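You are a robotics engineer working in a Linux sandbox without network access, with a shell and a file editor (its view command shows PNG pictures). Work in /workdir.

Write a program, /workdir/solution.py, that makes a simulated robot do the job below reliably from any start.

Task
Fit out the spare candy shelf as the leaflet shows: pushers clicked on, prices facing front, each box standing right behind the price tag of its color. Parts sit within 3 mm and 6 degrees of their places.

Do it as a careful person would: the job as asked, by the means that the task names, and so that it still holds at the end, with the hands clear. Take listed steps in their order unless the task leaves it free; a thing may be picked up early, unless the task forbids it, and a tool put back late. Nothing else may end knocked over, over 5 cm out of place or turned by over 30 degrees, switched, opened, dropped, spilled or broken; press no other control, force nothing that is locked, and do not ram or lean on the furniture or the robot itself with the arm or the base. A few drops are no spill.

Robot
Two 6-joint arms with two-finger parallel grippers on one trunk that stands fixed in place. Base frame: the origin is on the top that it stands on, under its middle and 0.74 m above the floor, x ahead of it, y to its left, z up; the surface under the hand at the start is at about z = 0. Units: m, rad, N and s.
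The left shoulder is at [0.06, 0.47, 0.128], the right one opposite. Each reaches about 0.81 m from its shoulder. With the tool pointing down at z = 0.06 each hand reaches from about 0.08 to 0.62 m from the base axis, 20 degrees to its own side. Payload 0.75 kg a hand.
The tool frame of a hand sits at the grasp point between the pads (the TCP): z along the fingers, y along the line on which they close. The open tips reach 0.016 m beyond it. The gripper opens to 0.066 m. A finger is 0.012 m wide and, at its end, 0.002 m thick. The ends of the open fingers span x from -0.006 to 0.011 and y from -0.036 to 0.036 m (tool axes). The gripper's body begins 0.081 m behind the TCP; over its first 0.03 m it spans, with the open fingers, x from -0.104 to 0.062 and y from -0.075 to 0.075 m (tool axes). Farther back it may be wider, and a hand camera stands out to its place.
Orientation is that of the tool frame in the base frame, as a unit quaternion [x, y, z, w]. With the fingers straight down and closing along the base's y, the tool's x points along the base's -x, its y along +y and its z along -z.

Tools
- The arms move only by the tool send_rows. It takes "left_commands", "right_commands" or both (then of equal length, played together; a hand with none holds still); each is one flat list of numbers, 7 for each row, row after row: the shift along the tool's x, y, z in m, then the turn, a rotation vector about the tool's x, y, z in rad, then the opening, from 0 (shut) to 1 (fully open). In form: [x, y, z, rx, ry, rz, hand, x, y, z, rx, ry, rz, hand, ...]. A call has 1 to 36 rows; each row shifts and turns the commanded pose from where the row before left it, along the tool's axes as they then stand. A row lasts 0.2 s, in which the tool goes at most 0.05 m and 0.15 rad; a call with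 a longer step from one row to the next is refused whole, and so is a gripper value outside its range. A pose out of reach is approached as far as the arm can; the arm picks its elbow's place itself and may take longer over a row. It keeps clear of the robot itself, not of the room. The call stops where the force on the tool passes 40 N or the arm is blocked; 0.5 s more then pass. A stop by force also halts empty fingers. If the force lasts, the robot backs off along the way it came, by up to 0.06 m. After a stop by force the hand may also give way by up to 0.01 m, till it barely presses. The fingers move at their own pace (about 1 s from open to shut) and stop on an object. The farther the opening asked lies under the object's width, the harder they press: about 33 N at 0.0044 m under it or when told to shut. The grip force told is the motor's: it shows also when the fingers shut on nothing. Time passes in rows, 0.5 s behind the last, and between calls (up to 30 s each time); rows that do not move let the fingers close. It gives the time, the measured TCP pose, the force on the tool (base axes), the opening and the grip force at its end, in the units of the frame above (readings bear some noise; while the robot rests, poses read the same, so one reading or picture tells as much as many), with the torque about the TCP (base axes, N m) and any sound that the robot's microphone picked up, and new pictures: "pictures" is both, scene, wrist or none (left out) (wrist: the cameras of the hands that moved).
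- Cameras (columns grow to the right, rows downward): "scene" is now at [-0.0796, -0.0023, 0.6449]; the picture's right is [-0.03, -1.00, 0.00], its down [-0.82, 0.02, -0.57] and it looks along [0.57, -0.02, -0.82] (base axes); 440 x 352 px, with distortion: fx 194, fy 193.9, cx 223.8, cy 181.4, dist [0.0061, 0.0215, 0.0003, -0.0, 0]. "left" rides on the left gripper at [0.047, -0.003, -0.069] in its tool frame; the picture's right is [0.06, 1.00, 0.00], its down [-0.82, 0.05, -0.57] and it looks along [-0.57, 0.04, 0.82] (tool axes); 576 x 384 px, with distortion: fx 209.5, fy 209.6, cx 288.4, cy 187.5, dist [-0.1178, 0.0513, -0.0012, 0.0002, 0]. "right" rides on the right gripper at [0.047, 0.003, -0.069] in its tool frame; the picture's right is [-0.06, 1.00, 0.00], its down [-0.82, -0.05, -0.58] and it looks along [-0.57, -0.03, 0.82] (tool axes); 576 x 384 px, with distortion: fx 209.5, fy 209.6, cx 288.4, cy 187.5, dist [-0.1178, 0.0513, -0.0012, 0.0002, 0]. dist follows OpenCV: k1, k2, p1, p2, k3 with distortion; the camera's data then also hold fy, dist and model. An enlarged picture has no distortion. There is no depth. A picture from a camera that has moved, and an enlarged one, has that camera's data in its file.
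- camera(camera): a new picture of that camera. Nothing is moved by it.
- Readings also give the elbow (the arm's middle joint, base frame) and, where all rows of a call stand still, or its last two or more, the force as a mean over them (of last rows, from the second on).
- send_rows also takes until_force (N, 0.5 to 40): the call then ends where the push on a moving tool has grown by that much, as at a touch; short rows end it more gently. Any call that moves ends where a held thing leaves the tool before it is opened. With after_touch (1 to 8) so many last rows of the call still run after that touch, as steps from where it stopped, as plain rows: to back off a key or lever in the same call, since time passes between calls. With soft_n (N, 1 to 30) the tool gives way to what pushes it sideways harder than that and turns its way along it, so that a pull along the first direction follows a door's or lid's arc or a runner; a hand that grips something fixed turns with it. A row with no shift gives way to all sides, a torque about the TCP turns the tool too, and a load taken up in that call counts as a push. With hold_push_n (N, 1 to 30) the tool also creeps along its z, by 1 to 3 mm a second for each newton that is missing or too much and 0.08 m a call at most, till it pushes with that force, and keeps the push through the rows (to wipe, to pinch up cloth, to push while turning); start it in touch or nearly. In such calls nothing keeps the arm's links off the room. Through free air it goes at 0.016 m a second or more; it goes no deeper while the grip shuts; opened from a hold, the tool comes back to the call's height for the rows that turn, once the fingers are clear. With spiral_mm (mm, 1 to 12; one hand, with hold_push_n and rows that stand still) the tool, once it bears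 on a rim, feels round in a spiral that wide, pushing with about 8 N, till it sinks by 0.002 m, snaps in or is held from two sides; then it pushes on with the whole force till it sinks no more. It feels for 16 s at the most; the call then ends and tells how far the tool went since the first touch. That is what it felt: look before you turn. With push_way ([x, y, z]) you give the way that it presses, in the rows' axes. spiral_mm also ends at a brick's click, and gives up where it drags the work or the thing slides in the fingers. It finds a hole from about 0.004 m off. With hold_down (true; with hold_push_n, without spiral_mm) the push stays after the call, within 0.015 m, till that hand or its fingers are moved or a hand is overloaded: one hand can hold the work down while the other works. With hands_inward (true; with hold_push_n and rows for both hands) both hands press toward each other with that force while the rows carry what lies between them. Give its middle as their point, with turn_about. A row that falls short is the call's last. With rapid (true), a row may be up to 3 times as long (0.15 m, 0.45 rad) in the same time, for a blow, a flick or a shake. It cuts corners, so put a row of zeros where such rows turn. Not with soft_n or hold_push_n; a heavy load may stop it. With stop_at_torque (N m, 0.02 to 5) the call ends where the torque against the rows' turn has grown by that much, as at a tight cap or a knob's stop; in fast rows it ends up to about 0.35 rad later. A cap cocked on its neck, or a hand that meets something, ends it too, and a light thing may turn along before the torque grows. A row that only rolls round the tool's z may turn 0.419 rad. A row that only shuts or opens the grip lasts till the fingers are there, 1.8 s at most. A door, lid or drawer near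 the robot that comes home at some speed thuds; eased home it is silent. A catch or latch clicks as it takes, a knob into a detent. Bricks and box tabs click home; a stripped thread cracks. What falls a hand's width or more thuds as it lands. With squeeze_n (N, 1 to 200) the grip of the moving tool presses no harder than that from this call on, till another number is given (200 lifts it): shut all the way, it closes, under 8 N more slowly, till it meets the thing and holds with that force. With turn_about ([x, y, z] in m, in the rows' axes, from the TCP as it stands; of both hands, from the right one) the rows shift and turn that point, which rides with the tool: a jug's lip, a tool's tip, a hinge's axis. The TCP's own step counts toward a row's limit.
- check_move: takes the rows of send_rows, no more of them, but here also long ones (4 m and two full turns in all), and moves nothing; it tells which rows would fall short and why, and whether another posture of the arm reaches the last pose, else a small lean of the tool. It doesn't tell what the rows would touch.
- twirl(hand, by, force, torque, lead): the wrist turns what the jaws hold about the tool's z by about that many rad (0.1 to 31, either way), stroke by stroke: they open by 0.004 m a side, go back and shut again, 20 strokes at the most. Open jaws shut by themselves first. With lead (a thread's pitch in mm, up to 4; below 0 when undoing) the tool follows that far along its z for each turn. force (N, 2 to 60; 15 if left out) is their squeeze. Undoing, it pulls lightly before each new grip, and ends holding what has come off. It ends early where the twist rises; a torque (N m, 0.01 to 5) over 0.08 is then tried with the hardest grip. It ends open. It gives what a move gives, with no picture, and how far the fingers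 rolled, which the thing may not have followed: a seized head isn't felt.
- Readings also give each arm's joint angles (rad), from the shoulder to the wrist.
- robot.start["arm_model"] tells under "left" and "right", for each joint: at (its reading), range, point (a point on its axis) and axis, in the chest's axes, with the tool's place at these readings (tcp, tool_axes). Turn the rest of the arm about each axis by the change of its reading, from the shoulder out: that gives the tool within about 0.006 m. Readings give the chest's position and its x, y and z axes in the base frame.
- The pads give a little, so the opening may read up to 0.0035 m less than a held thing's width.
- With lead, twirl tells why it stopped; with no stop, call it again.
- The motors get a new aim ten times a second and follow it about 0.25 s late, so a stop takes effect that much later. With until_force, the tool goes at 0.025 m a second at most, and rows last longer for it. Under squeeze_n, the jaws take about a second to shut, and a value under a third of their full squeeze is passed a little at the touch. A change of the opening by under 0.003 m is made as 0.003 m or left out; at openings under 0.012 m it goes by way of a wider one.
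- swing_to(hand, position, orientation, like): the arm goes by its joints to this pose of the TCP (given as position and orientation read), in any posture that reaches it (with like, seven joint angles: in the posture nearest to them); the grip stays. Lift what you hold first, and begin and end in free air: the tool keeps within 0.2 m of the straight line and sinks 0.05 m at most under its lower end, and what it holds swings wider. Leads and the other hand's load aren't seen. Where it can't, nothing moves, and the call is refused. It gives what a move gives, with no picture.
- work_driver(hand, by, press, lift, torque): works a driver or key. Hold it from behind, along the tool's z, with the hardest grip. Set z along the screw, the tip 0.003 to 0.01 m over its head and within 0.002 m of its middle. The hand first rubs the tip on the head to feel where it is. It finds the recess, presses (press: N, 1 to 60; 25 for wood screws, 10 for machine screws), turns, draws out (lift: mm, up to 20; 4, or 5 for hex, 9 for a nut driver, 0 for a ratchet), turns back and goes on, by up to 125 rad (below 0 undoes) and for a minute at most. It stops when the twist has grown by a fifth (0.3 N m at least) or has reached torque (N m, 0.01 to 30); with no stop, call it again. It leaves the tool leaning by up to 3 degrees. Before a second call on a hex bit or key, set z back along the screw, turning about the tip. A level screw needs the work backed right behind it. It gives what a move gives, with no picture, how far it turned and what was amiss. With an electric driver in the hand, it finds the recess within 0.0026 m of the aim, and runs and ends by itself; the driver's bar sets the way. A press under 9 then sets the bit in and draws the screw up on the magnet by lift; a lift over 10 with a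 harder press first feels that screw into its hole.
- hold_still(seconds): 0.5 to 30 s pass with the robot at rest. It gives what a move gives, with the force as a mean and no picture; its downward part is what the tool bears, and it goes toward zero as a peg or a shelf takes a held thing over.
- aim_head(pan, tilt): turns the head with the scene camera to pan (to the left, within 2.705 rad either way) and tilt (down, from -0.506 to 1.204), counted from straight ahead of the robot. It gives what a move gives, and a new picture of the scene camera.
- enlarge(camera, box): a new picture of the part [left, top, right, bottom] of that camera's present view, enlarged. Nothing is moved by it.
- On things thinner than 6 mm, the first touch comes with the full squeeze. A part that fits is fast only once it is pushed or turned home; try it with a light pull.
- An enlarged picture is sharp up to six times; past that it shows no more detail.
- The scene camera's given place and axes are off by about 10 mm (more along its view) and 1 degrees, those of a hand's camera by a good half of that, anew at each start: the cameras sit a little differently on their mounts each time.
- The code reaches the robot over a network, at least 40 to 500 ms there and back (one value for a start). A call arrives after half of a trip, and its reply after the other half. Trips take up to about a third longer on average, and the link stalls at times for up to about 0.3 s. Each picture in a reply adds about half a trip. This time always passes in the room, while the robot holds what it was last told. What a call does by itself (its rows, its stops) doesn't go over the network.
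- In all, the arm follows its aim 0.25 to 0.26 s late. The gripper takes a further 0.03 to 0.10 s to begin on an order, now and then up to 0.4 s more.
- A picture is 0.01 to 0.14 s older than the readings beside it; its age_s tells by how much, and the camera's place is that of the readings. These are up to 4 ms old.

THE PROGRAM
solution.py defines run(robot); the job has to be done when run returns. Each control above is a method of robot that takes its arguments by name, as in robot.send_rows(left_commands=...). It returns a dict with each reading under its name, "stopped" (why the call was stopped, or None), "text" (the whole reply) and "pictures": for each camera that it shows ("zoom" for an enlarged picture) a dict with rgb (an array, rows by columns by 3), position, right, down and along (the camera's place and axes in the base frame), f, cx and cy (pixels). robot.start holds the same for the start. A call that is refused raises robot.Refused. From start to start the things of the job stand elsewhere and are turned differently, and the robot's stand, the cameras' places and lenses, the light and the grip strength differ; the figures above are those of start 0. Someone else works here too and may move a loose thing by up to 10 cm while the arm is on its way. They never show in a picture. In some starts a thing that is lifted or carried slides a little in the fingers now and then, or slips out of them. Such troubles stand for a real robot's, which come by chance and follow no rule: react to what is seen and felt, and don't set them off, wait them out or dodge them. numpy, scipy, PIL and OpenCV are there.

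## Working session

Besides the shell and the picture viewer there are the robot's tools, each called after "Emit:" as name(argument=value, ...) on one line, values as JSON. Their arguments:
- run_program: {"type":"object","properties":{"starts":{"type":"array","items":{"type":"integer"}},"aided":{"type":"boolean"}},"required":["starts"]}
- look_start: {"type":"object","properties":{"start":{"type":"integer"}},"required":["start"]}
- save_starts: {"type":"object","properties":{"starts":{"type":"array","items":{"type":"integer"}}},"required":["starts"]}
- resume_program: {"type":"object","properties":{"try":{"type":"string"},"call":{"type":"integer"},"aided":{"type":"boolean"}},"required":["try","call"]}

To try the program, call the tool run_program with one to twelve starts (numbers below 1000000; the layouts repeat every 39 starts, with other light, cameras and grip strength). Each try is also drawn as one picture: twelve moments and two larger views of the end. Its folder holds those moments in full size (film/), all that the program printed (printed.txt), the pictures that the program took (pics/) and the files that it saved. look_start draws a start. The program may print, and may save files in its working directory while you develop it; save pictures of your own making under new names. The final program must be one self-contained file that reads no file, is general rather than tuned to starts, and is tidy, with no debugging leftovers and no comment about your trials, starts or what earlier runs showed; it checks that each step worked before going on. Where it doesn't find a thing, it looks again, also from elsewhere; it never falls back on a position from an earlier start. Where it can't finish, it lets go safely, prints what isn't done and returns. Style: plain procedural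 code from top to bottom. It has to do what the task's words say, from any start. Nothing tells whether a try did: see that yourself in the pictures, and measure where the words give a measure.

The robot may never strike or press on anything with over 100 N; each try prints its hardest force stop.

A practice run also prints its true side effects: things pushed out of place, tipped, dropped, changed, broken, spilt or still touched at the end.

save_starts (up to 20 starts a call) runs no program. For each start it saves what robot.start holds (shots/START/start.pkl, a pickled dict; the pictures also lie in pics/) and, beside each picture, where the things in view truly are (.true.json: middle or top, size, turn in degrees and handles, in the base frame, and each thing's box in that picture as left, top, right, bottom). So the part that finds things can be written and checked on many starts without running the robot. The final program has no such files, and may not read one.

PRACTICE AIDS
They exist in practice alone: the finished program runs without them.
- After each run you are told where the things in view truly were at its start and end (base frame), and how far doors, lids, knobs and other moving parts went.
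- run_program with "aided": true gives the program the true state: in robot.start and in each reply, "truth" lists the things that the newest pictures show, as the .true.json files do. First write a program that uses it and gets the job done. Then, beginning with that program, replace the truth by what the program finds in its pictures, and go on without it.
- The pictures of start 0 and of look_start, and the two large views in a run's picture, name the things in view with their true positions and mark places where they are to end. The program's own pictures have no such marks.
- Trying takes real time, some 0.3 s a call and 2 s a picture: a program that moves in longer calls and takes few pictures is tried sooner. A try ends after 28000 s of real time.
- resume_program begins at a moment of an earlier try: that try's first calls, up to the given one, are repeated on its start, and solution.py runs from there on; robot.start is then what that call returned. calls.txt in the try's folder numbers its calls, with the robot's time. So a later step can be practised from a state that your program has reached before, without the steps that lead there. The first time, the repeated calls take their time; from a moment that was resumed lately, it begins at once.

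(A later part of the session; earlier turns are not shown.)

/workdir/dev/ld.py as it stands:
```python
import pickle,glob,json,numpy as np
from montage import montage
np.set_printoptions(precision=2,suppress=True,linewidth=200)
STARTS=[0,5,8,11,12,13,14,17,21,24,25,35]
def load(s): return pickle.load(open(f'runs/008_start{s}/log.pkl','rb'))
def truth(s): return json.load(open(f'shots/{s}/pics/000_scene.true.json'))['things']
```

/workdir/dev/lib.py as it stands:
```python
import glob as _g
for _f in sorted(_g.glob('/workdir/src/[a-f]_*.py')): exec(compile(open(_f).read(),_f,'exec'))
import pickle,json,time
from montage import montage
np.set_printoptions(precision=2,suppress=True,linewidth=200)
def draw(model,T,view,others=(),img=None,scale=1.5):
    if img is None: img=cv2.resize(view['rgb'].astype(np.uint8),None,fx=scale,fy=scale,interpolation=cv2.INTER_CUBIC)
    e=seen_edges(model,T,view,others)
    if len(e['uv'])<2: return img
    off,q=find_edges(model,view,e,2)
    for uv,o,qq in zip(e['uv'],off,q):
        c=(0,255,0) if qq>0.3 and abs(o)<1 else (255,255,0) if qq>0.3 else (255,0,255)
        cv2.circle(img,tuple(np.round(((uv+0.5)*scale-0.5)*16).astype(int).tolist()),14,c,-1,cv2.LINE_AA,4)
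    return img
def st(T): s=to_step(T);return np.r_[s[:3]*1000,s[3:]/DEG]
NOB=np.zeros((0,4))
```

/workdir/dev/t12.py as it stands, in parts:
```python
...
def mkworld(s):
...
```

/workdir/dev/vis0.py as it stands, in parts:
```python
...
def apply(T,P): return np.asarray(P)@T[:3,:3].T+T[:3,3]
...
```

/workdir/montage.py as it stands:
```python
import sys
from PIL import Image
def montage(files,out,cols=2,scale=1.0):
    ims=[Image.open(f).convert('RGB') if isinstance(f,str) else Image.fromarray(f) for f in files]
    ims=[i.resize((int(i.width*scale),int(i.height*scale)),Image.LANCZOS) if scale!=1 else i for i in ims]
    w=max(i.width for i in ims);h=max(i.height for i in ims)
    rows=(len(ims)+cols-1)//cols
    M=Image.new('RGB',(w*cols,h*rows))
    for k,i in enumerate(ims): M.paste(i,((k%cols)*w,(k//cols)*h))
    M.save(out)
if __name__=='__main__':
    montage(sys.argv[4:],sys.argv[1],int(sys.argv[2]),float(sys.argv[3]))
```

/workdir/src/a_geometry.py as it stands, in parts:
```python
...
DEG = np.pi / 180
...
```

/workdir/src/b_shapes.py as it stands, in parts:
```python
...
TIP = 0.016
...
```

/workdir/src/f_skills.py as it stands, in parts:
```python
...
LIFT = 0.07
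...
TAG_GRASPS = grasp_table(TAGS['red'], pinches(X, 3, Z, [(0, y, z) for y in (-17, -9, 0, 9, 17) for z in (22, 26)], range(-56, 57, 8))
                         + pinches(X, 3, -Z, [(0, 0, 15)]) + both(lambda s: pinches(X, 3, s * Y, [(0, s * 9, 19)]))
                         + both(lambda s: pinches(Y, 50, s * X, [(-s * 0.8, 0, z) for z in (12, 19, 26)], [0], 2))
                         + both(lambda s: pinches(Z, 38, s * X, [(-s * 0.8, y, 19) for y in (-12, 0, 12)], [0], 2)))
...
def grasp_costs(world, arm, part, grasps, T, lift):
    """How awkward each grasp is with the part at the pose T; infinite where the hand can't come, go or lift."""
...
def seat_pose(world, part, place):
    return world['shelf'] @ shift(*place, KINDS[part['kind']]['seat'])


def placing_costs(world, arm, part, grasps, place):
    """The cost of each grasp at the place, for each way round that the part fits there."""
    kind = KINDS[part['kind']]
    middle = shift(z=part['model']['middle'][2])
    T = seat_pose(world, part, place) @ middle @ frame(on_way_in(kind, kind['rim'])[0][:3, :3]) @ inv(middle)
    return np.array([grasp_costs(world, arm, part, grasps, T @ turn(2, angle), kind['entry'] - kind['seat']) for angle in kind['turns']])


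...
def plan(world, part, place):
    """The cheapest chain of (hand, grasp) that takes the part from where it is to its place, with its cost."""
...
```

View /workdir/m1.png

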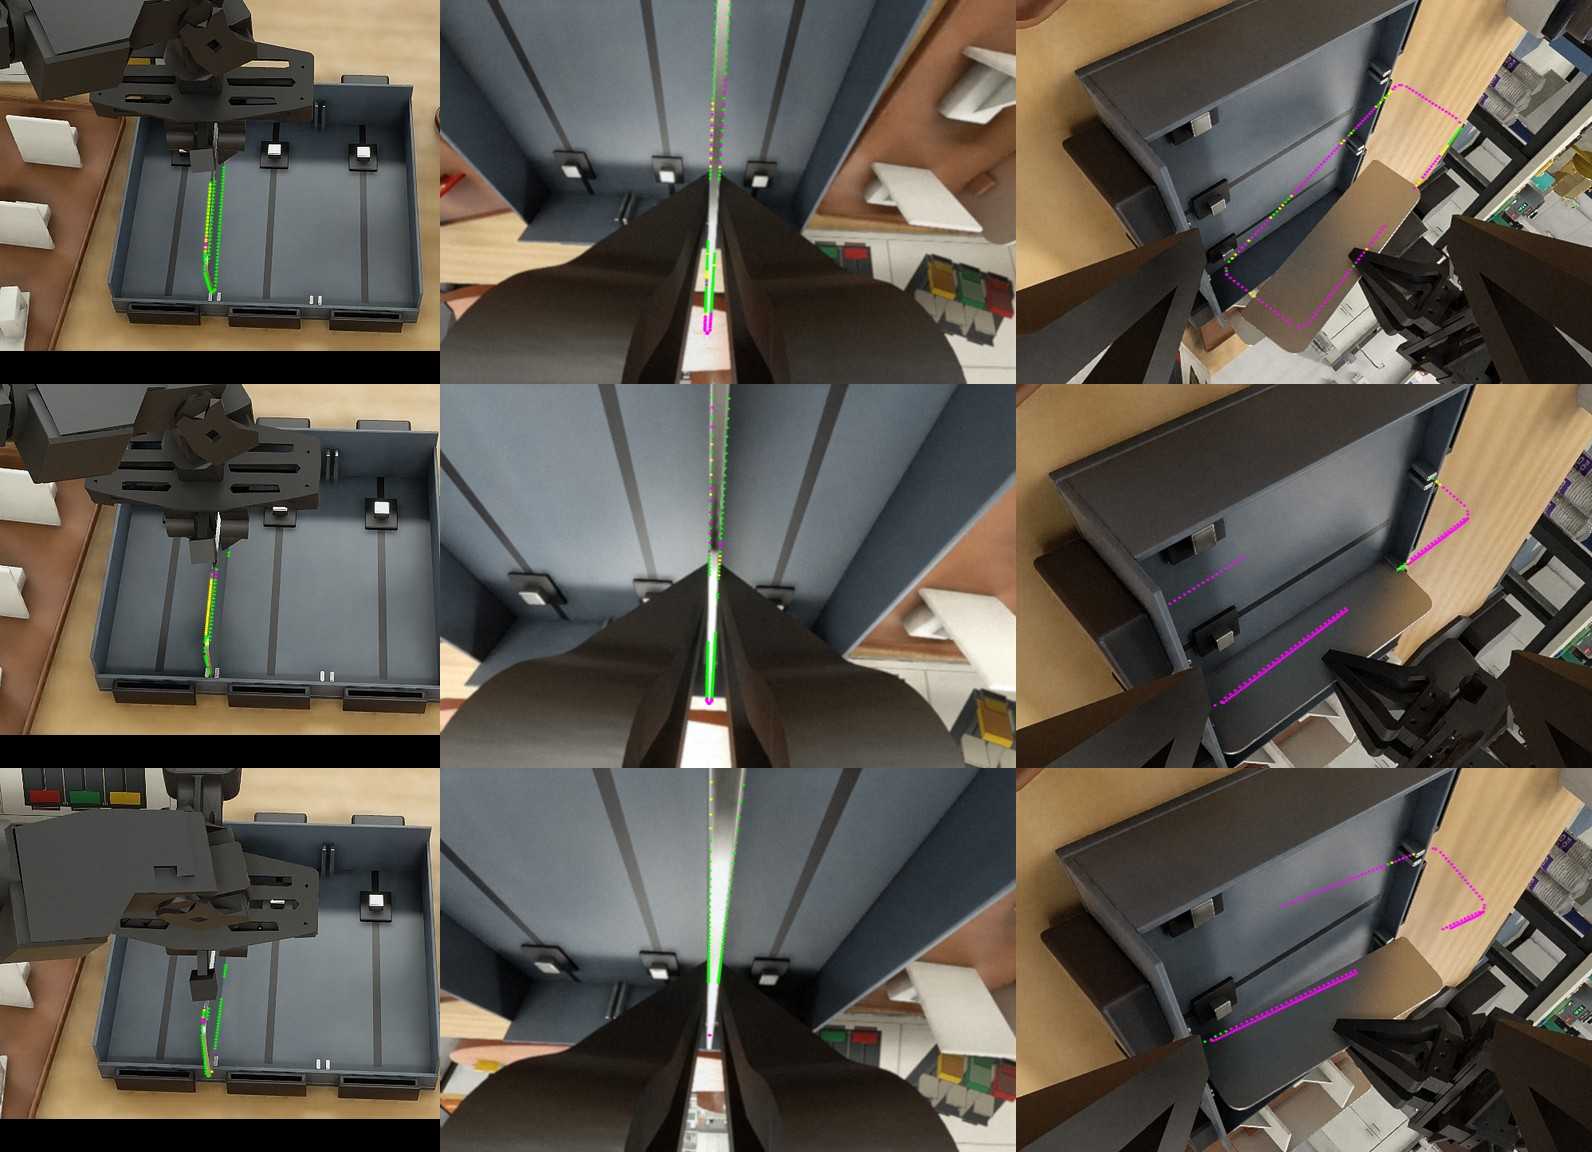

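```bash
cd /workdir && cat > dev/t20.py <<'EOF'
exec(open('dev/lib.py').read())
import glob,sys
for d in sorted(glob.glob('runs/%s_start*'%sys.argv[1])):
    f=sorted(glob.glob(d+'/*_take.pkl'))[0];p=pickle.load(open(f,'rb'))
    for h,a in p['arms'].items():
        e=a['errors'].copy();e[[0,1,2,12,13,14]]*=1000;e[[3,4,5,6,7,8,9,10,11,15,16,17]]/=DEG
        print(d[5:],h[0],np.round(e,1))
EOF
python3 dev/t20.py 014
```

```text
014_start0 l [ 8.6 10.   0.2 -0.1  0.3  1.1  0.3 -0.1 -0.4 -1.4 -0.1 -0.9 -1.8 -3.2 15.7  0.2 -0.5 -0.3]
014_start0 r [21.5  7.   3.   0.5 -0.6 -0.1 -0.2  0.4  0.2  4.4  0.   2.2  1.9  4.3 -7.1  0.4  0.1  0.1]
014_start13 l [-1.5 -1.7  0.1 -0.  -0.2 -0.5 -0.1  0.2 -0.1  0.6 -0.8 -0.6  0.6 -1.  -5.2 -0.4 -0.5 -0.4]
014_start13 r [ 5.3 -2.5  2.5  0.2 -0.1 -0.9 -0.3  0.2  0.1  2.4 -0.3  2.2 -1.5  1.5  3.5 -0.2 -0.2  0. ]
014_start21 l [-10.5 -22.1   3.5  -0.4   0.4   0.8   0.1  -0.   -0.2  -1.5  -2.4  -3.    2.6  -2.   -8.3   0.3  -0.1  -0.3]
014_start21 r [ -2.9 -19.9  -0.1  -0.    0.    0.3   0.1   0.    0.   -0.8   0.7  -5.7  -1.    1.5  -1.8   0.4  -0.3  -0.5]
014_start31 l [-10.2 -15.5   0.1  -0.1  -0.1  -0.5  -0.2   0.4  -0.4  -0.6  -0.7  -4.    3.   -8.6   0.   -0.1   0.4   0. ]
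014_start31 r [-4.  64.3 -0.1 -0.1 -0.3 -0.9 -0.2  0.3  0.1  0.9 -0.   1.5 -3.5  2.6 -6.7  0.4 -0.4 -0.1]
014_start5 l [-16.1  12.5   0.9  -0.3   0.1   0.4  -0.1   0.2  -0.5  -0.3   0.6  -3.8   0.7  -2.8   7.5   0.    0.4   0. ]
014_start5 r [-6.9 10.5  4.6  0.5  0.2 -0.7 -0.1  0.2 -0.2  3.3  1.3 -1.1 -2.7 -0.8 -8.3 -0.1  0.1  0.1]
014_start7 l [11.9  2.7 -0.3  0.  -0.1  0.1  0.1  0.1  0.3  0.5  1.5 -2.5  2.3 -0.9 -0.   0.   0.2 -0. ]
014_start7 r [ 6.3  2.7  1.   0.1  0.2  0.1 -0.  -0.2  0.   0.8 -0.7  2.2  0.3  0.8 -4.2  0.1  0.2  0.2]
```

```bash
cd /workdir && cat > dev/t21.py <<'EOF'
import re,sys,glob,numpy as np
np.set_printoptions(precision=1,suppress=True,linewidth=200)
num=lambda s:[float(x) for x in re.findall(r'-?\d+\.?\d*',s)]
kind=sys.argv[2];zg=float(sys.argv[3]);rows=[]
for d in sorted(glob.glob('runs/%s_start*'%sys.argv[1])):
    cur=None;L=[];mv=None
    for l in open(d+'/log.txt'):
        if l.startswith('PLAN'): cur=l;L=[]
        if 'lower [' in l: L.append(num(l))
        if '_grip' in l: mv=num(l.split('moved')[1])[:6]
        if ('NOT IN' in l or '_done' in l) and cur and kind in cur and L:
            L=np.array(L);i=np.flatnonzero(L[:,5]<zg);i=i[0] if len(i) else len(L)-1
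            r=num(l.split('[')[1])[:6]
            rows.append((d[-7:],re.findall("left|right",cur)[-1][0],L[i,:6],L[-1,:6],np.array(r),np.array(mv)));L=[]
ok=[r for r in rows if r[4][2]<float(sys.argv[4])];bad=[r for r in rows if r[4][2]>=float(sys.argv[4])]
print(len(ok),len(bad))
for name,g in (('ok',ok),('bad',bad)):
    for k in (2,3,4,5): print(name,k,np.mean([r[k] for r in g],0),np.std([r[k] for r in g],0))
for r in bad[:int(sys.argv[5])]: print(*r[:5])
EOF
python3 dev/t21.py 014 tag 20 7 22; python3 dev/t21.py 014 divider 24 7 22
```

```text
163 47
ok 2 [-0.  -0.2 -0.2  0.1 -0.1 18.8] [0.5 0.5 0.5 0.4 0.4 0.7]
ok 3 [ 0.2  0.7  0.3 -0.1 -0.2  8. ] [0.4 0.5 0.9 0.5 0.5 0.5]
ok 4 [ 0.1  0.4  4.1 -0.  -0.1 -0.1] [0.3 0.4 0.4 0.6 0.6 0.5]
ok 5 [-0.   0.   0.   0.2  0.1 -0. ] [0.3 0.2 0.5 0.4 0.8 0.3]
bad 2 [-0.1 -0.2 -0.4  0.3 -0.1 19. ] [0.5 0.4 0.4 0.3 0.5 0.6]
bad 3 [ 0.1  0.5 -0.1  0.1 -0.1 17.9] [0.3 0.4 0.3 0.3 0.4 0.3]
bad 4 [ 0.   0.4 13.7 -0.1  0.2 -0. ] [0.5 0.5 1.  0.5 0.5 0.5]
bad 5 [ 0.   0.  -0.1  0.1  0.  -0. ] [0.2 0.2 0.3 0.4 0.4 0.3]
_start0 r [ 0.  -0.6 -0.4  0.6  0.  18.4] [-0.6  0.6 -0.   0.8  0.  17.2] [ 0.4  0.9 13.6  0.3 -0.6 -0.4]
_start0 r [-0.1 -0.1  0.1  0.1 -0.3 19.1] [-0.5  0.9  0.4 -0.  -0.2 18. ] [-0.3  0.8 14.3 -0.   0.2 -0.3]
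_start0 r [-0.9 -0.5 -0.5  0.   0.1 18.3] [-0.1  0.9 -0.1 -0.1  0.5 17.5] [-0.2 -0.2 14.   0.1 -1.3  0.3]
_start0 r [ 0.8 -0.2 -0.6  0.7  0.5 19.2] [ 0.5  0.9 -0.2  0.6  0.3 18.5] [ 0.7 -0.4 14.3 -0.4  0.8  0.5]
_start0 r [ 0.5  0.1  0.3 -0.3 -0.8 18.8] [ 0.1  0.5  0.3 -0.4 -0.6 18.2] [-0.4 -0.5 14.   0.1 -0.2 -0.5]
_start0 r [ 0.4  0.1 -0.2  0.4 -0.  18.9] [ 0.5 -0.  -0.3  0.3 -0.1 18.3] [ 0.3 -0.   9.9 -0.3  0.2 -0.1]
start13 r [-0.4 -0.5  0.5  0.3  0.7 19.4] [ 0.5  0.6  0.8  0.2  0.6 17.5] [ 0.4  1.  12.4  0.9  0.5  0.6]
start13 r [-0.3  0.2 -0.6  0.3  0.8 18.5] [ 0.4  1.1 -0.3  0.1  0.7 17.6] [-0.3 -0.5 13.9 -0.5 -0.1  0.7]
start13 r [-0.3 -1.1 -0.4  0.8 -0.6 19.3] [ 0.1  0.8 -0.1  0.6 -0.5 17.2] [ 0.2  0.8 13.3 -0.2  0.9 -0. ]
start13 r [-0.8  0.5 -0.9  0.6 -0.3 17.5] [-0.5  0.4 -0.7  0.5 -0.2 17.4] [ 0.1  0.7 13.6 -1.   0.3  0.2]
start13 r [ 0.1 -0.7 -0.7  1.1 -0.6 17.7] [ 0.3  0.5 -0.5  0.9 -0.5 17.5] [ 0.3  0.8 13.5 -0.4  0.7  0. ]
start13 r [-0.1 -0.2 -0.7  0.3  0.4 19.4] [ 0.1  0.2 -0.7  0.4  0.3 17.9] [-0.9 -0.2  9.4 -0.7  1.5  0.3]
start13 r [ 0.2 -0.4 -0.4  0.7 -0.3 19.8] [-0.   1.2  0.5  0.4 -0.5 17.4] [-0.3 -0.5 11.8  0.7  1.1 -0.5]
start13 r [ 0.6  0.3 -0.5  0.4  0.5 18.6] [ 1.   0.8  0.2 -0.3  0.2 18.4] [-0.7 -0.6 13.5  0.   0.9 -0.4]
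start13 r [ 0.  -0.  -0.4  0.1 -0.3 19.1] [ 0.3  0.  -0.1 -0.1 -0.1 17.8] [-0.   0.9 13.7  0.3  1.  -0.2]
start13 r [-0.4 -0.4 -0.8  0.6  0.4 18.5] [ 0.  -0.  -0.7  0.5  0.3 18.1] [-0.7  0.3 14.5 -0.6  0.2  0.4]
start13 r [-0.2 -0.4 -0.5  0.7 -0.4 18.7] [-0.2  0.1 -0.5  0.6 -0.3 18.2] [ 0.1  0.8 13.7 -0.   0.9 -0.5]
start21 r [-0.  -0.8 -0.6 -0.1 -0.3 18.7] [-0.1  1.1 -0.  -0.3 -0.4 18.3] [ 0.7  1.2 13.4 -0.3  0.1 -0.3]
start21 r [ 0.2 -0.3 -0.5  0.1  0.6 18.7] [ 0.7  0.5 -0.4  0.2  0.7 18.1] [ 0.9  0.7 14.6 -0.8  0.4  0.8]
_start5 r [-1.3 -0.9 -0.8  0.5 -1.4 19.6] [ 0.8  0.6 -0.4  0.3 -1.3 17.5] [ 0.6  0.7 13.2 -0.1  0.3 -1.1]
_start5 r [-0.5  0.2 -1.1  0.2 -0.7 18.6] [ 0.3  1.2 -0.  -0.1 -0.8 17.9] [ 0.2 -0.9 14.3 -0.7 -0.3 -0.5]
_start5 r [-0.3  0.3 -0.6  0.4  0.6 18.3] [-0.   0.5 -0.5  0.3  0.6 18.2] [-0.7  0.6 15.1 -0.7  0.1  0.6]
13 27
ok 2 [ 0.1  0.   0.1 -0.  -0.  23. ] [0.8 0.6 0.7 0.4 0.4 0.9]
ok 3 [ 0.4 -0.5 -0.5 -0.5 -0.2  5.9] [0.7 0.6 0.8 0.6 0.3 4. ]
ok 4 [-0.7 -0.4 -0.2 -0.3  0.7 -0.1] [4.1 0.5 2.2 0.6 2.9 0.2]
ok 5 [ 0.8 -0.   0.6 -0.   1.6 -0. ] [2.3 0.3 2.6 0.5 4.5 0.3]
bad 2 [ 0.1 -0.   0.3  0.2  0.1 29.4] [ 0.9  1.2  1.   2.2  0.7 17. ]
bad 3 [ 0.5 -0.2  0.1 -0.2 -0.1 28.2] [ 0.8  1.3  1.3  2.2  1.1 17.5]
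bad 4 [  1.7  -0.5  23.5  -0.1 -10.5   0. ] [ 1.7  1.2 17.2  1.6  1.8  0.4]
bad 5 [ 0.   0.1  0.  -0.1  0.3 -0.1] [1.1 0.4 0.8 0.5 1.4 0.9]
_start0 l [ 0.2 -0.   0.5  0.1  0.5 23.9] [ 0.8 -0.5  0.2 -0.1  0.2 21.8] [  2.9  -0.2  17.5   0.7 -10.4  -0. ]
_start0 l [ 0.2 -0.7  2.4  2.1  0.5 33.3] [ 0.2 -0.7  2.4  2.1  0.5 33.3] [  1.4  -1.7  29.2   1.3 -10.    0.3]
_start0 l [-0.3  2.9  0.3  0.6 -0.  23.4] [ 2.4  0.5 -1.2 -0.9  0.2 22.6] [  3.1   0.2  17.1  -1.2 -10.3   0.2]
_start0 l [-0.2 -0.3 -0.2  0.5 -1.4 23.5] [ 0.2 -1.3 -1.6 -0.3 -1.7 22.8] [  3.2   0.2  18.5  -2.  -11.    0.1]
_start0 l [-1.   0.   1.1  0.8  0.1 23.5] [ 0.3  0.4 -1.5  0.3 -2.6 17.4] [ 1.8 -0.3 16.4 -1.6 -9.9 -0.1]
_start0 l [-1.5 -0.7  0.8  1.  -0.4 31.2] [-1.5 -0.7  0.8  1.  -0.4 31.2] [-0.7 -0.3 23.3  0.3 -9.8 -0.3]
_start0 l [-0.7 -2.  -1.5 -0.7 -1.2 23.7] [-0.2 -2.1 -2.7 -1.4 -1.8 22.7] [ -1.8  -3.2  16.2  -5.  -10.8  -0.4]
start13 l [ 1.2  0.1 -0.5 -0.3  0.5 22.7] [ 0.6 -0.1 -0.2 -0.2  0.5 22.2] [  3.   -0.6  17.5   0.7 -10.4  -0.2]
start13 r [-0.4  0.5  0.1 -0.1  1.5 23.9] [ 0.4  0.9  0.2 -0.6  1.1 22.6] [  2.   -0.1  17.9   0.5 -10.8   0.2]
start13 r [-0.5 -0.  -0.   0.7  0.8 22.7] [ 0.1  0.3  0.4  0.2  0.4 22.4] [  3.1  -1.2  18.5   0.3 -11.1  -0.5]
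start13 r [-0.2  0.3  0.8  0.   0.9 23.3] [ 0.7  2.5  2.3 -1.2  2.7 22. ] [  2.2   0.3  17.    2.3 -10.4   0.5]
start21 l [-0.5 -0.1  0.4  0.5  0.7 23.8] [-0.2 -0.9 -0.1  0.4  0.3 22.5] [  2.6  -1.1  17.3   0.1 -10.2  -0.3]
start31 l [ -0.2   0.4   1.5  -2.1  -0.2 105.3] [ -0.2   0.4   1.5  -2.1  -0.2 105.3] [ -2.4   1.4  99.4   1.6 -14.3  -0.1]
start31 l [-0.1  0.2 -0.5 -1.2 -0.5 42.7] [-0.1  0.2 -0.5 -1.2 -0.5 42.7] [  2.6  -0.7  40.   -0.4 -15.   -0.9]
start31 l [-0.  -0.1  1.9 -1.5 -0.5 62.4] [-0.  -0.1  1.9 -1.5 -0.5 62.4] [ -3.5  -1.1  55.6   1.7 -13.   -0. ]
_start5 r [ 0.7  1.6  0.4 -0.7  0.8 23.3] [ 0.8  1.2  0.7 -1.1  0.8 21.7] [  2.6   0.2  17.6   0.8 -10.5   0.2]
_start5 r [ 1.7  0.6  0.8 -1.2  0.6 23.5] [ 1.7  0.6  0.8 -1.2  0.6 23.5] [  2.7  -0.2  17.7   0.8 -10.7   0.3]
_start5 r [ 0.2  0.8  0.1 -0.4  1.  23.4] [ 0.8  1.7  1.4 -1.2  1.1 20. ] [ 1.6  0.1 14.5  1.5 -8.7  0.3]
_start5 r [ 0.7  1.   1.2 -1.   0.7 23.1] [ 0.7  1.   1.2 -1.   0.7 23.1] [  1.1  -0.6  17.7   1.5 -10.7   0.1]
_start5 r [ 0.6  1.5  0.2 -0.9  0.8 23.5] [ 1.1  1.5  1.  -1.4  0.8 20.6] [ 2.   0.1 14.7  0.6 -8.9  0.4]
_start5 r [ 1.5  0.9  0.3 -1.   0.4 23.2] [ 2.1  0.4  0.2 -1.1  0.3 21.8] [  2.4   0.3  16.6  -0.3 -10.    0.1]
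_start7 l [ 0.1 -0.2  0.3  0.5 -0.5 23.7] [ 0.2 -1.   0.2  0.2 -0.7 22.2] [  2.5   0.4  17.3   0.2 -10.6  -0.3]
```

```bash
cd /workdir && grep -B16 -A3 "slipped" runs/014_start7/log.txt | grep -v "view " | cut -c1-250; grep -h "!! call" runs/014_start*/log.txt | sed 's/.*!! call [0-9]* [0-9.]* //' | sort | uniq -c; grep -B3 -A8 "pusher is not where" runs/014_start0/log.txt | cut -c1-120;  grep -B3 -A8 "green box is not where" runs/014_start7/log.txt | cut -c1-120; ls runs/014_start0/06[5-6]*.jpg runs/014_start7/29[5-6]*.jpg runs/014_start7/03[5-7]*.jpg
```

```text
     lower [-1.1 -0.6  0.   0.1 -0.4] z 23.5 [-2.7  9.9  3. ] 
     lower [-0.8 -1.5 -0.1  0.  -0.5] z 23.3 [-2.5  8.1  3.2] 
     lower [ 0.3 -1.1 -0.2  0.  -0.4] z 23.2 [-1.2 -3.5  3.1] 
     lower [ 0.4 -1.7 -0.1 -0.2 -0.7] z 23.3 [ -0.5 -10.2   4.8] 
    shelf 0.72 [-0.  -0.1  0. ]
   0355_grip divider like 0.64 moved [ 0.2  0.3  0.1 -0.1  1.5 -0.1] 491.6
   NOT IN [  3.3  -0.4  23.5  -0.1 -11.4  -0.1]
    shelf 0.65 [ 0.1  0.1 -0. ]
   0360_grip divider like 0.70 moved [ 0.  -0.5 -0.  -0.3 -0.1  0. ] 494.4
  !! call 363 500.8 stopped in row 8 (left hand): the held thing left the tool; the commanded pose is now the measured one {'stopped in row 8 (left hand)': 'the held thing left the tool; the commanded pose is now the measured one'}
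TROUBLE the left arm stopped: the divider slipped out [500.8, 363]
PLAN divider inf [] 516.6
TROUBLE no way to take it there was found [516.6, 373]
PLAN divider inf [] 516.6
     15 None {'heard': 'snap'}
     10 None {'heard': 'thud'}
      1 stopped in row 8 (left hand): the held thing left the tool; the commanded pose is now the measured one {'stopped in row 8 (left hand)': 'the held thing left the tool; the commanded pose is now the measured one'}
   0647_done pusher like 0.71 off [ 0.6 -0.1  0.3 -0.1 -0.2 -0.3] 1053.8
PLAN pusher 7.6 [('left', 117), ('right', 28)] 1053.8
   0650_take pusher none 1062.4
TROUBLE the pusher is not where it was [1065.7, 652]
PLAN pusher 3.7 [('left', 23)] 1080.2
   0665_take pusher like 0.89 moved [ 0.1 -0.3  0.4 -0.2 -0.6 -0.1] 1100.1
   0668_take pusher like 0.87 moved [-0.1 -0.2  0.3  0.2  0.  -0.1] 1104.7
   closed 0.0029 [ 1.5 -0.   0.2 -0.   0.2  0.5]
   0672_grip pusher like 0.77 moved [-0.6  0.4  0.6  0.4  0.5 -0.8] 1111.6
    shelf 0.84 [ 0.  0. -0.]
    view scene 0.85 [ 0.1 -0.  -0.2  0.1  0.1  0. ]
    view left 0.82 [-0.6  0.1 -0.   0.1 -0.   0. ]
   2948_done red box like 0.82 off [-0.8  0.9 -0.3 -0.1 -0.   0.2] 3186.9
PLAN green box 2.2 [('right', 45)] 3186.9
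   2951_take green box none 3196.2
TROUBLE the green box is not where it was [3198.6, 2953]
  MISSING red price tag
  MISSING green price tag
  MISSING yellow price tag
PLAN green box 2.2 [('right', 44)] 3208.9
   2964_take green box like 0.89 moved [0.6 0.5 0.4 0.2 0.  0.5] 3215.4
   2967_take green box like 0.89 moved [-0.  -0.1  0.2 -0.1 -0.   0. ] 3219.0
   closed 0.0246 [-0.6 -0.1 -0.2 -0.1 -0.2  0. ]
   2971_grip green box like 0.77 moved [-0.6 -0.1  2.6 -0.4  0.2  0. ] 3225.4
runs/014_start0/0650_take.jpg
runs/014_start0/0662_survey.jpg
runs/014_start0/0665_take.jpg
runs/014_start0/0668_take.jpg
runs/014_start7/0355_grip.jpg
runs/014_start7/0360_grip.jpg
runs/014_start7/0373_survey.jpg
runs/014_start7/0379_survey.jpg
runs/014_start7/2951_take.jpg
runs/014_start7/2961_survey.jpg
runs/014_start7/2964_take.jpg
runs/014_start7/2967_take.jpg
```

```bash
cd /workdir && python3 montage.py m1.png 2 0.6 runs/014_start0/0011_survey.jpg runs/014_start0/0662_survey.jpg runs/014_start7/0011_survey.jpg runs/014_start7/2961_survey.jpg && python3 montage.py m2.png 2 1 runs/014_start0/0650_take.jpg runs/014_start7/2951_take.jpg; grep -B3 "thud" runs/014_start*/log.txt | cut -c1-130 | head -50
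```

```text
runs/014_start0/log.txt-TROUBLE the red price tag doesn't go in [2123.5, 1414]
runs/014_start0/log.txt-  MISSING green box
runs/014_start0/log.txt-PLAN green price tag 2.5 [('right', 228)] 2134.9
runs/014_start0/log.txt:  !! call 1424 2140.0 None {'heard': 'thud'}
--
runs/014_start0/log.txt-  MISSING red price tag
runs/014_start0/log.txt-  MISSING green box
runs/014_start0/log.txt-PLAN red box 3.2 [('right', 11)] 2967.0
runs/014_start0/log.txt:  !! call 2074 2973.0 None {'heard': 'thud'}
--
runs/014_start13/log.txt-TROUBLE the green price tag doesn't go in [2070.5, 1781]
runs/014_start13/log.txt-  MISSING green box
runs/014_start13/log.txt-PLAN yellow price tag 2.2 [('right', 106)] 2081.6
runs/014_start13/log.txt:  !! call 1791 2084.1 None {'heard': 'thud'}
--
runs/014_start21/log.txt-  MISSING yellow price tag
runs/014_start21/log.txt-  MISSING red box
runs/014_start21/log.txt-PLAN green price tag 3.3 [('right', 228)] 1461.0
runs/014_start21/log.txt:  !! call 957 1465.0 None {'heard': 'thud'}
--
runs/014_start21/log.txt-  MISSING red price tag
runs/014_start21/log.txt-  MISSING green box
runs/014_start21/log.txt-PLAN red box 4.0 [('right', 4)] 2269.3
runs/014_start21/log.txt:  !! call 1630 2273.4 None {'heard': 'thud'}
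--
runs/014_start31/log.txt-TROUBLE the divider is not where it was [931.0, 494]
runs/014_start31/log.txt-  MISSING pusher
runs/014_start31/log.txt-PLAN pusher 2.7 [('left', 45)] 935.8
runs/014_start31/log.txt:  !! call 502 947.7 None {'heard': 'thud'}
--
runs/014_start5/log.txt-  MISSING red price tag
runs/014_start5/log.txt-  MISSING green box
runs/014_start5/log.txt-PLAN yellow price tag 2.6 [('right', 106)] 2259.8
runs/014_start5/log.txt:  !! call 1890 2262.8 None {'heard': 'thud'}
--
runs/014_start7/log.txt-TROUBLE the red price tag doesn't go in [1919.2, 1677]
runs/014_start7/log.txt-  MISSING green box
runs/014_start7/log.txt-PLAN green price tag 2.5 [('right', 168)] 1930.2
runs/014_start7/log.txt:  !! call 1687 1932.5 None {'heard': 'thud'}
--
runs/014_start7/log.txt-  MISSING red price tag
runs/014_start7/log.txt-  MISSING green box
runs/014_start7/log.txt-PLAN yellow price tag 2.4 [('right', 168)] 2556.7
runs/014_start7/log.txt:  !! call 2315 2559.4 None {'heard': 'thud'}
--
runs/014_start7/log.txt-  MISSING red price tag
runs/014_start7/log.txt-  MISSING green price tag
runs/014_start7/log.txt-PLAN red box 2.6 [('right', 42)] 3109.0
runs/014_start7/log.txt:  !! call 2889 3111.8 None {'heard': 'thud'}
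```

View /workdir/m1.png

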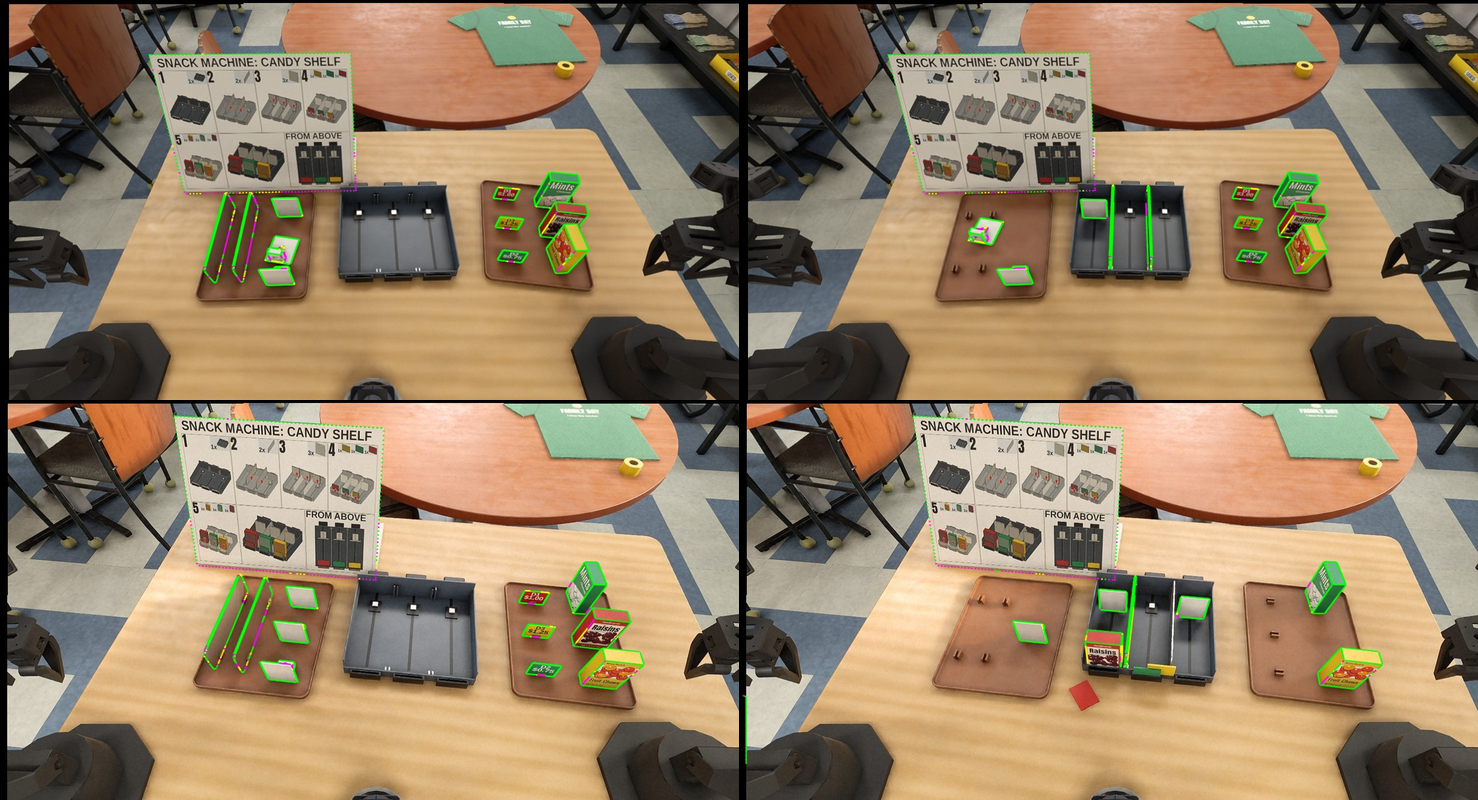

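```bash
cd /workdir && cat > dev/t22.py <<'EOF'
__name__='x'
exec(open('dev/t12.py').read())
G=TAG_GRASPS
def desc(i):
    P=G['poses'][i];tip=apply(P,[[0.002,0,TIP]])[0]*1000
    return 'tip(%.0f,%.0f) lean %.0f flip %.0f'%(tip[1],tip[2],np.degrees(np.arctan2(-P[1,2],-P[2,2])),P[0,1])
for s in (12,6,9,21):
    w=mkworld(s);p=[p for p in w['parts'] if p['name'].startswith('red price')][0];place=(-.1075,.081)
    print(s,'tag',st(p['pose']),'seat',st(seat_pose(w,p,place)))
    for h,a in w['arms'].items():
        f=grasp_costs(w,a,p,G,p['pose'],LIFT);l=placing_costs(w,a,p,G,place)[0]
        for n,c in (('first',f),('last',l)):
            ii=np.flatnonzero(np.isfinite(c));print('  ',h,n,len(ii),sorted({desc(i).split(') ')[1].replace('lean ','').replace(' flip ','/') for i in ii},key=lambda t:float(t.split('/')[0])))
    c,ch=plan(w,p,place);print('  ',c,[(h,desc(i)) for h,i in ch])
EOF
python3 dev/t22.py
```

```text
{'divider': 124, 'pusher': 152, 'tag': 378, 'box': 234}
12 tag [ 412. -233.    4.    0.    0.   11.] seat [134.23  19.25   4.     0.     0.     9.  ]
   left first 0 []
   left last 2 ['-16/1']
   right first 116 ['-8/1', '-8/-1', '-0/-1', '-0/1', '8/1', '8/-1', '16/1', '16/-1', '24/-1', '24/1', '30/1', '32/1', '40/1', '48/1']
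   right last 33 ['-56/-1', '-48/-1', '-40/1', '-40/-1', '-32/-1', '-32/1', '-24/1', '-24/-1', '-16/1']
   14.246269654361054 [('right', 'tip(-17,26) lean -0 flip 1'), ('left', 'tip(9,19) lean 105 flip 1'), ('right', 'tip(-17,26) lean -24 flip 1')]
6 tag [ 427. -227.    4.    0.    0.    0.] seat [272.22 109.23   4.     0.     0.    -7.  ]
   left first 0 []
   left last 160 ['-40/1', '-40/-1', '-32/-1', '-32/1', '-24/1', '-24/-1', '-16/-1', '-16/1', '-8/1', '-8/-1', '-0/-1', '-0/1', '8/1', '8/-1', '16/1', '16/-1', '24/-1', '24/1']
   right first 120 ['-8/1', '-8/-1', '-0/-1', '-0/1', '8/1', '8/-1', '16/1', '16/-1', '24/-1', '24/1', '30/1', '32/1', '40/1', '48/1']
   right last 75 ['-48/-1', '-40/1', '-40/-1', '-32/-1', '-32/1', '-24/1', '-24/-1', '-16/-1', '-16/1', '-8/1', '-8/-1']
   3.868807399917806 [('right', 'tip(-17,26) lean -8 flip 1')]
9 tag [ 390. -223.    4.    0.    0.  -15.] seat [241.63 128.46   4.     0.     0.   -13.  ]
   left first 0 []
   left last 173 ['-48/-1', '-40/1', '-40/-1', '-32/1', '-32/-1', '-24/-1', '-24/1', '-16/-1', '-16/1', '-8/-1', '-8/1', '-0/1', '-0/-1', '8/-1', '8/1', '16/1', '16/-1', '24/-1', '24/1', '32/1', '40/1']
   right first 110 ['-8/1', '-8/-1', '-0/-1', '-0/1', '8/1', '8/-1', '16/1', '16/-1', '24/-1', '24/1', '30/1', '32/1', '40/1']
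   right last 33 ['-40/-1', '-32/-1', '-24/-1', '-16/-1']
   9.1918931406736 [('right', 'tip(17,26) lean 24 flip -1'), ('left', 'tip(-9,26) lean -40 flip 1')]
21 tag [ 486. -210.    4.    0.    0.  -13.] seat [225.1  143.01   4.     0.     0.     1.  ]
   left first 0 []
   left last 174 ['-48/-1', '-40/1', '-40/-1', '-32/1', '-32/-1', '-24/-1', '-24/1', '-16/-1', '-16/1', '-8/-1', '-8/1', '-0/1', '-0/-1', '8/-1', '8/1', '16/1', '16/-1', '24/-1', '24/1', '32/1', '40/1', '48/1']
   right first 97 ['-24/-1', '-16/-1', '-8/1', '-8/-1', '-0/-1', '-0/1', '8/1', '8/-1', '16/1', '16/-1', '24/-1', '24/1']
   right last 70 ['-56/-1', '-48/-1', '-40/1', '-40/-1', '-32/-1', '-32/1', '-24/1', '-24/-1', '-16/-1', '-16/1']
   3.30674336347652 [('right', 'tip(9,26) lean -24 flip -1')]
```

```bash
cd /workdir && ls runs/014_start0/*.png runs/013_start0/*.png runs/002_start1 runs/*/film 2>&1 | head -20; ls pics start0 start0/pics
```

```text
ls: cannot access 'runs/*/film': No such file or directory
runs/013_start0/film.png
runs/014_start0/film.png

runs/002_start1:
pics
pics:

start0:
pics

start0/pics:
000_left.json
000_left.png
000_right.json
000_right.png
000_scene.json
000_scene.png
```

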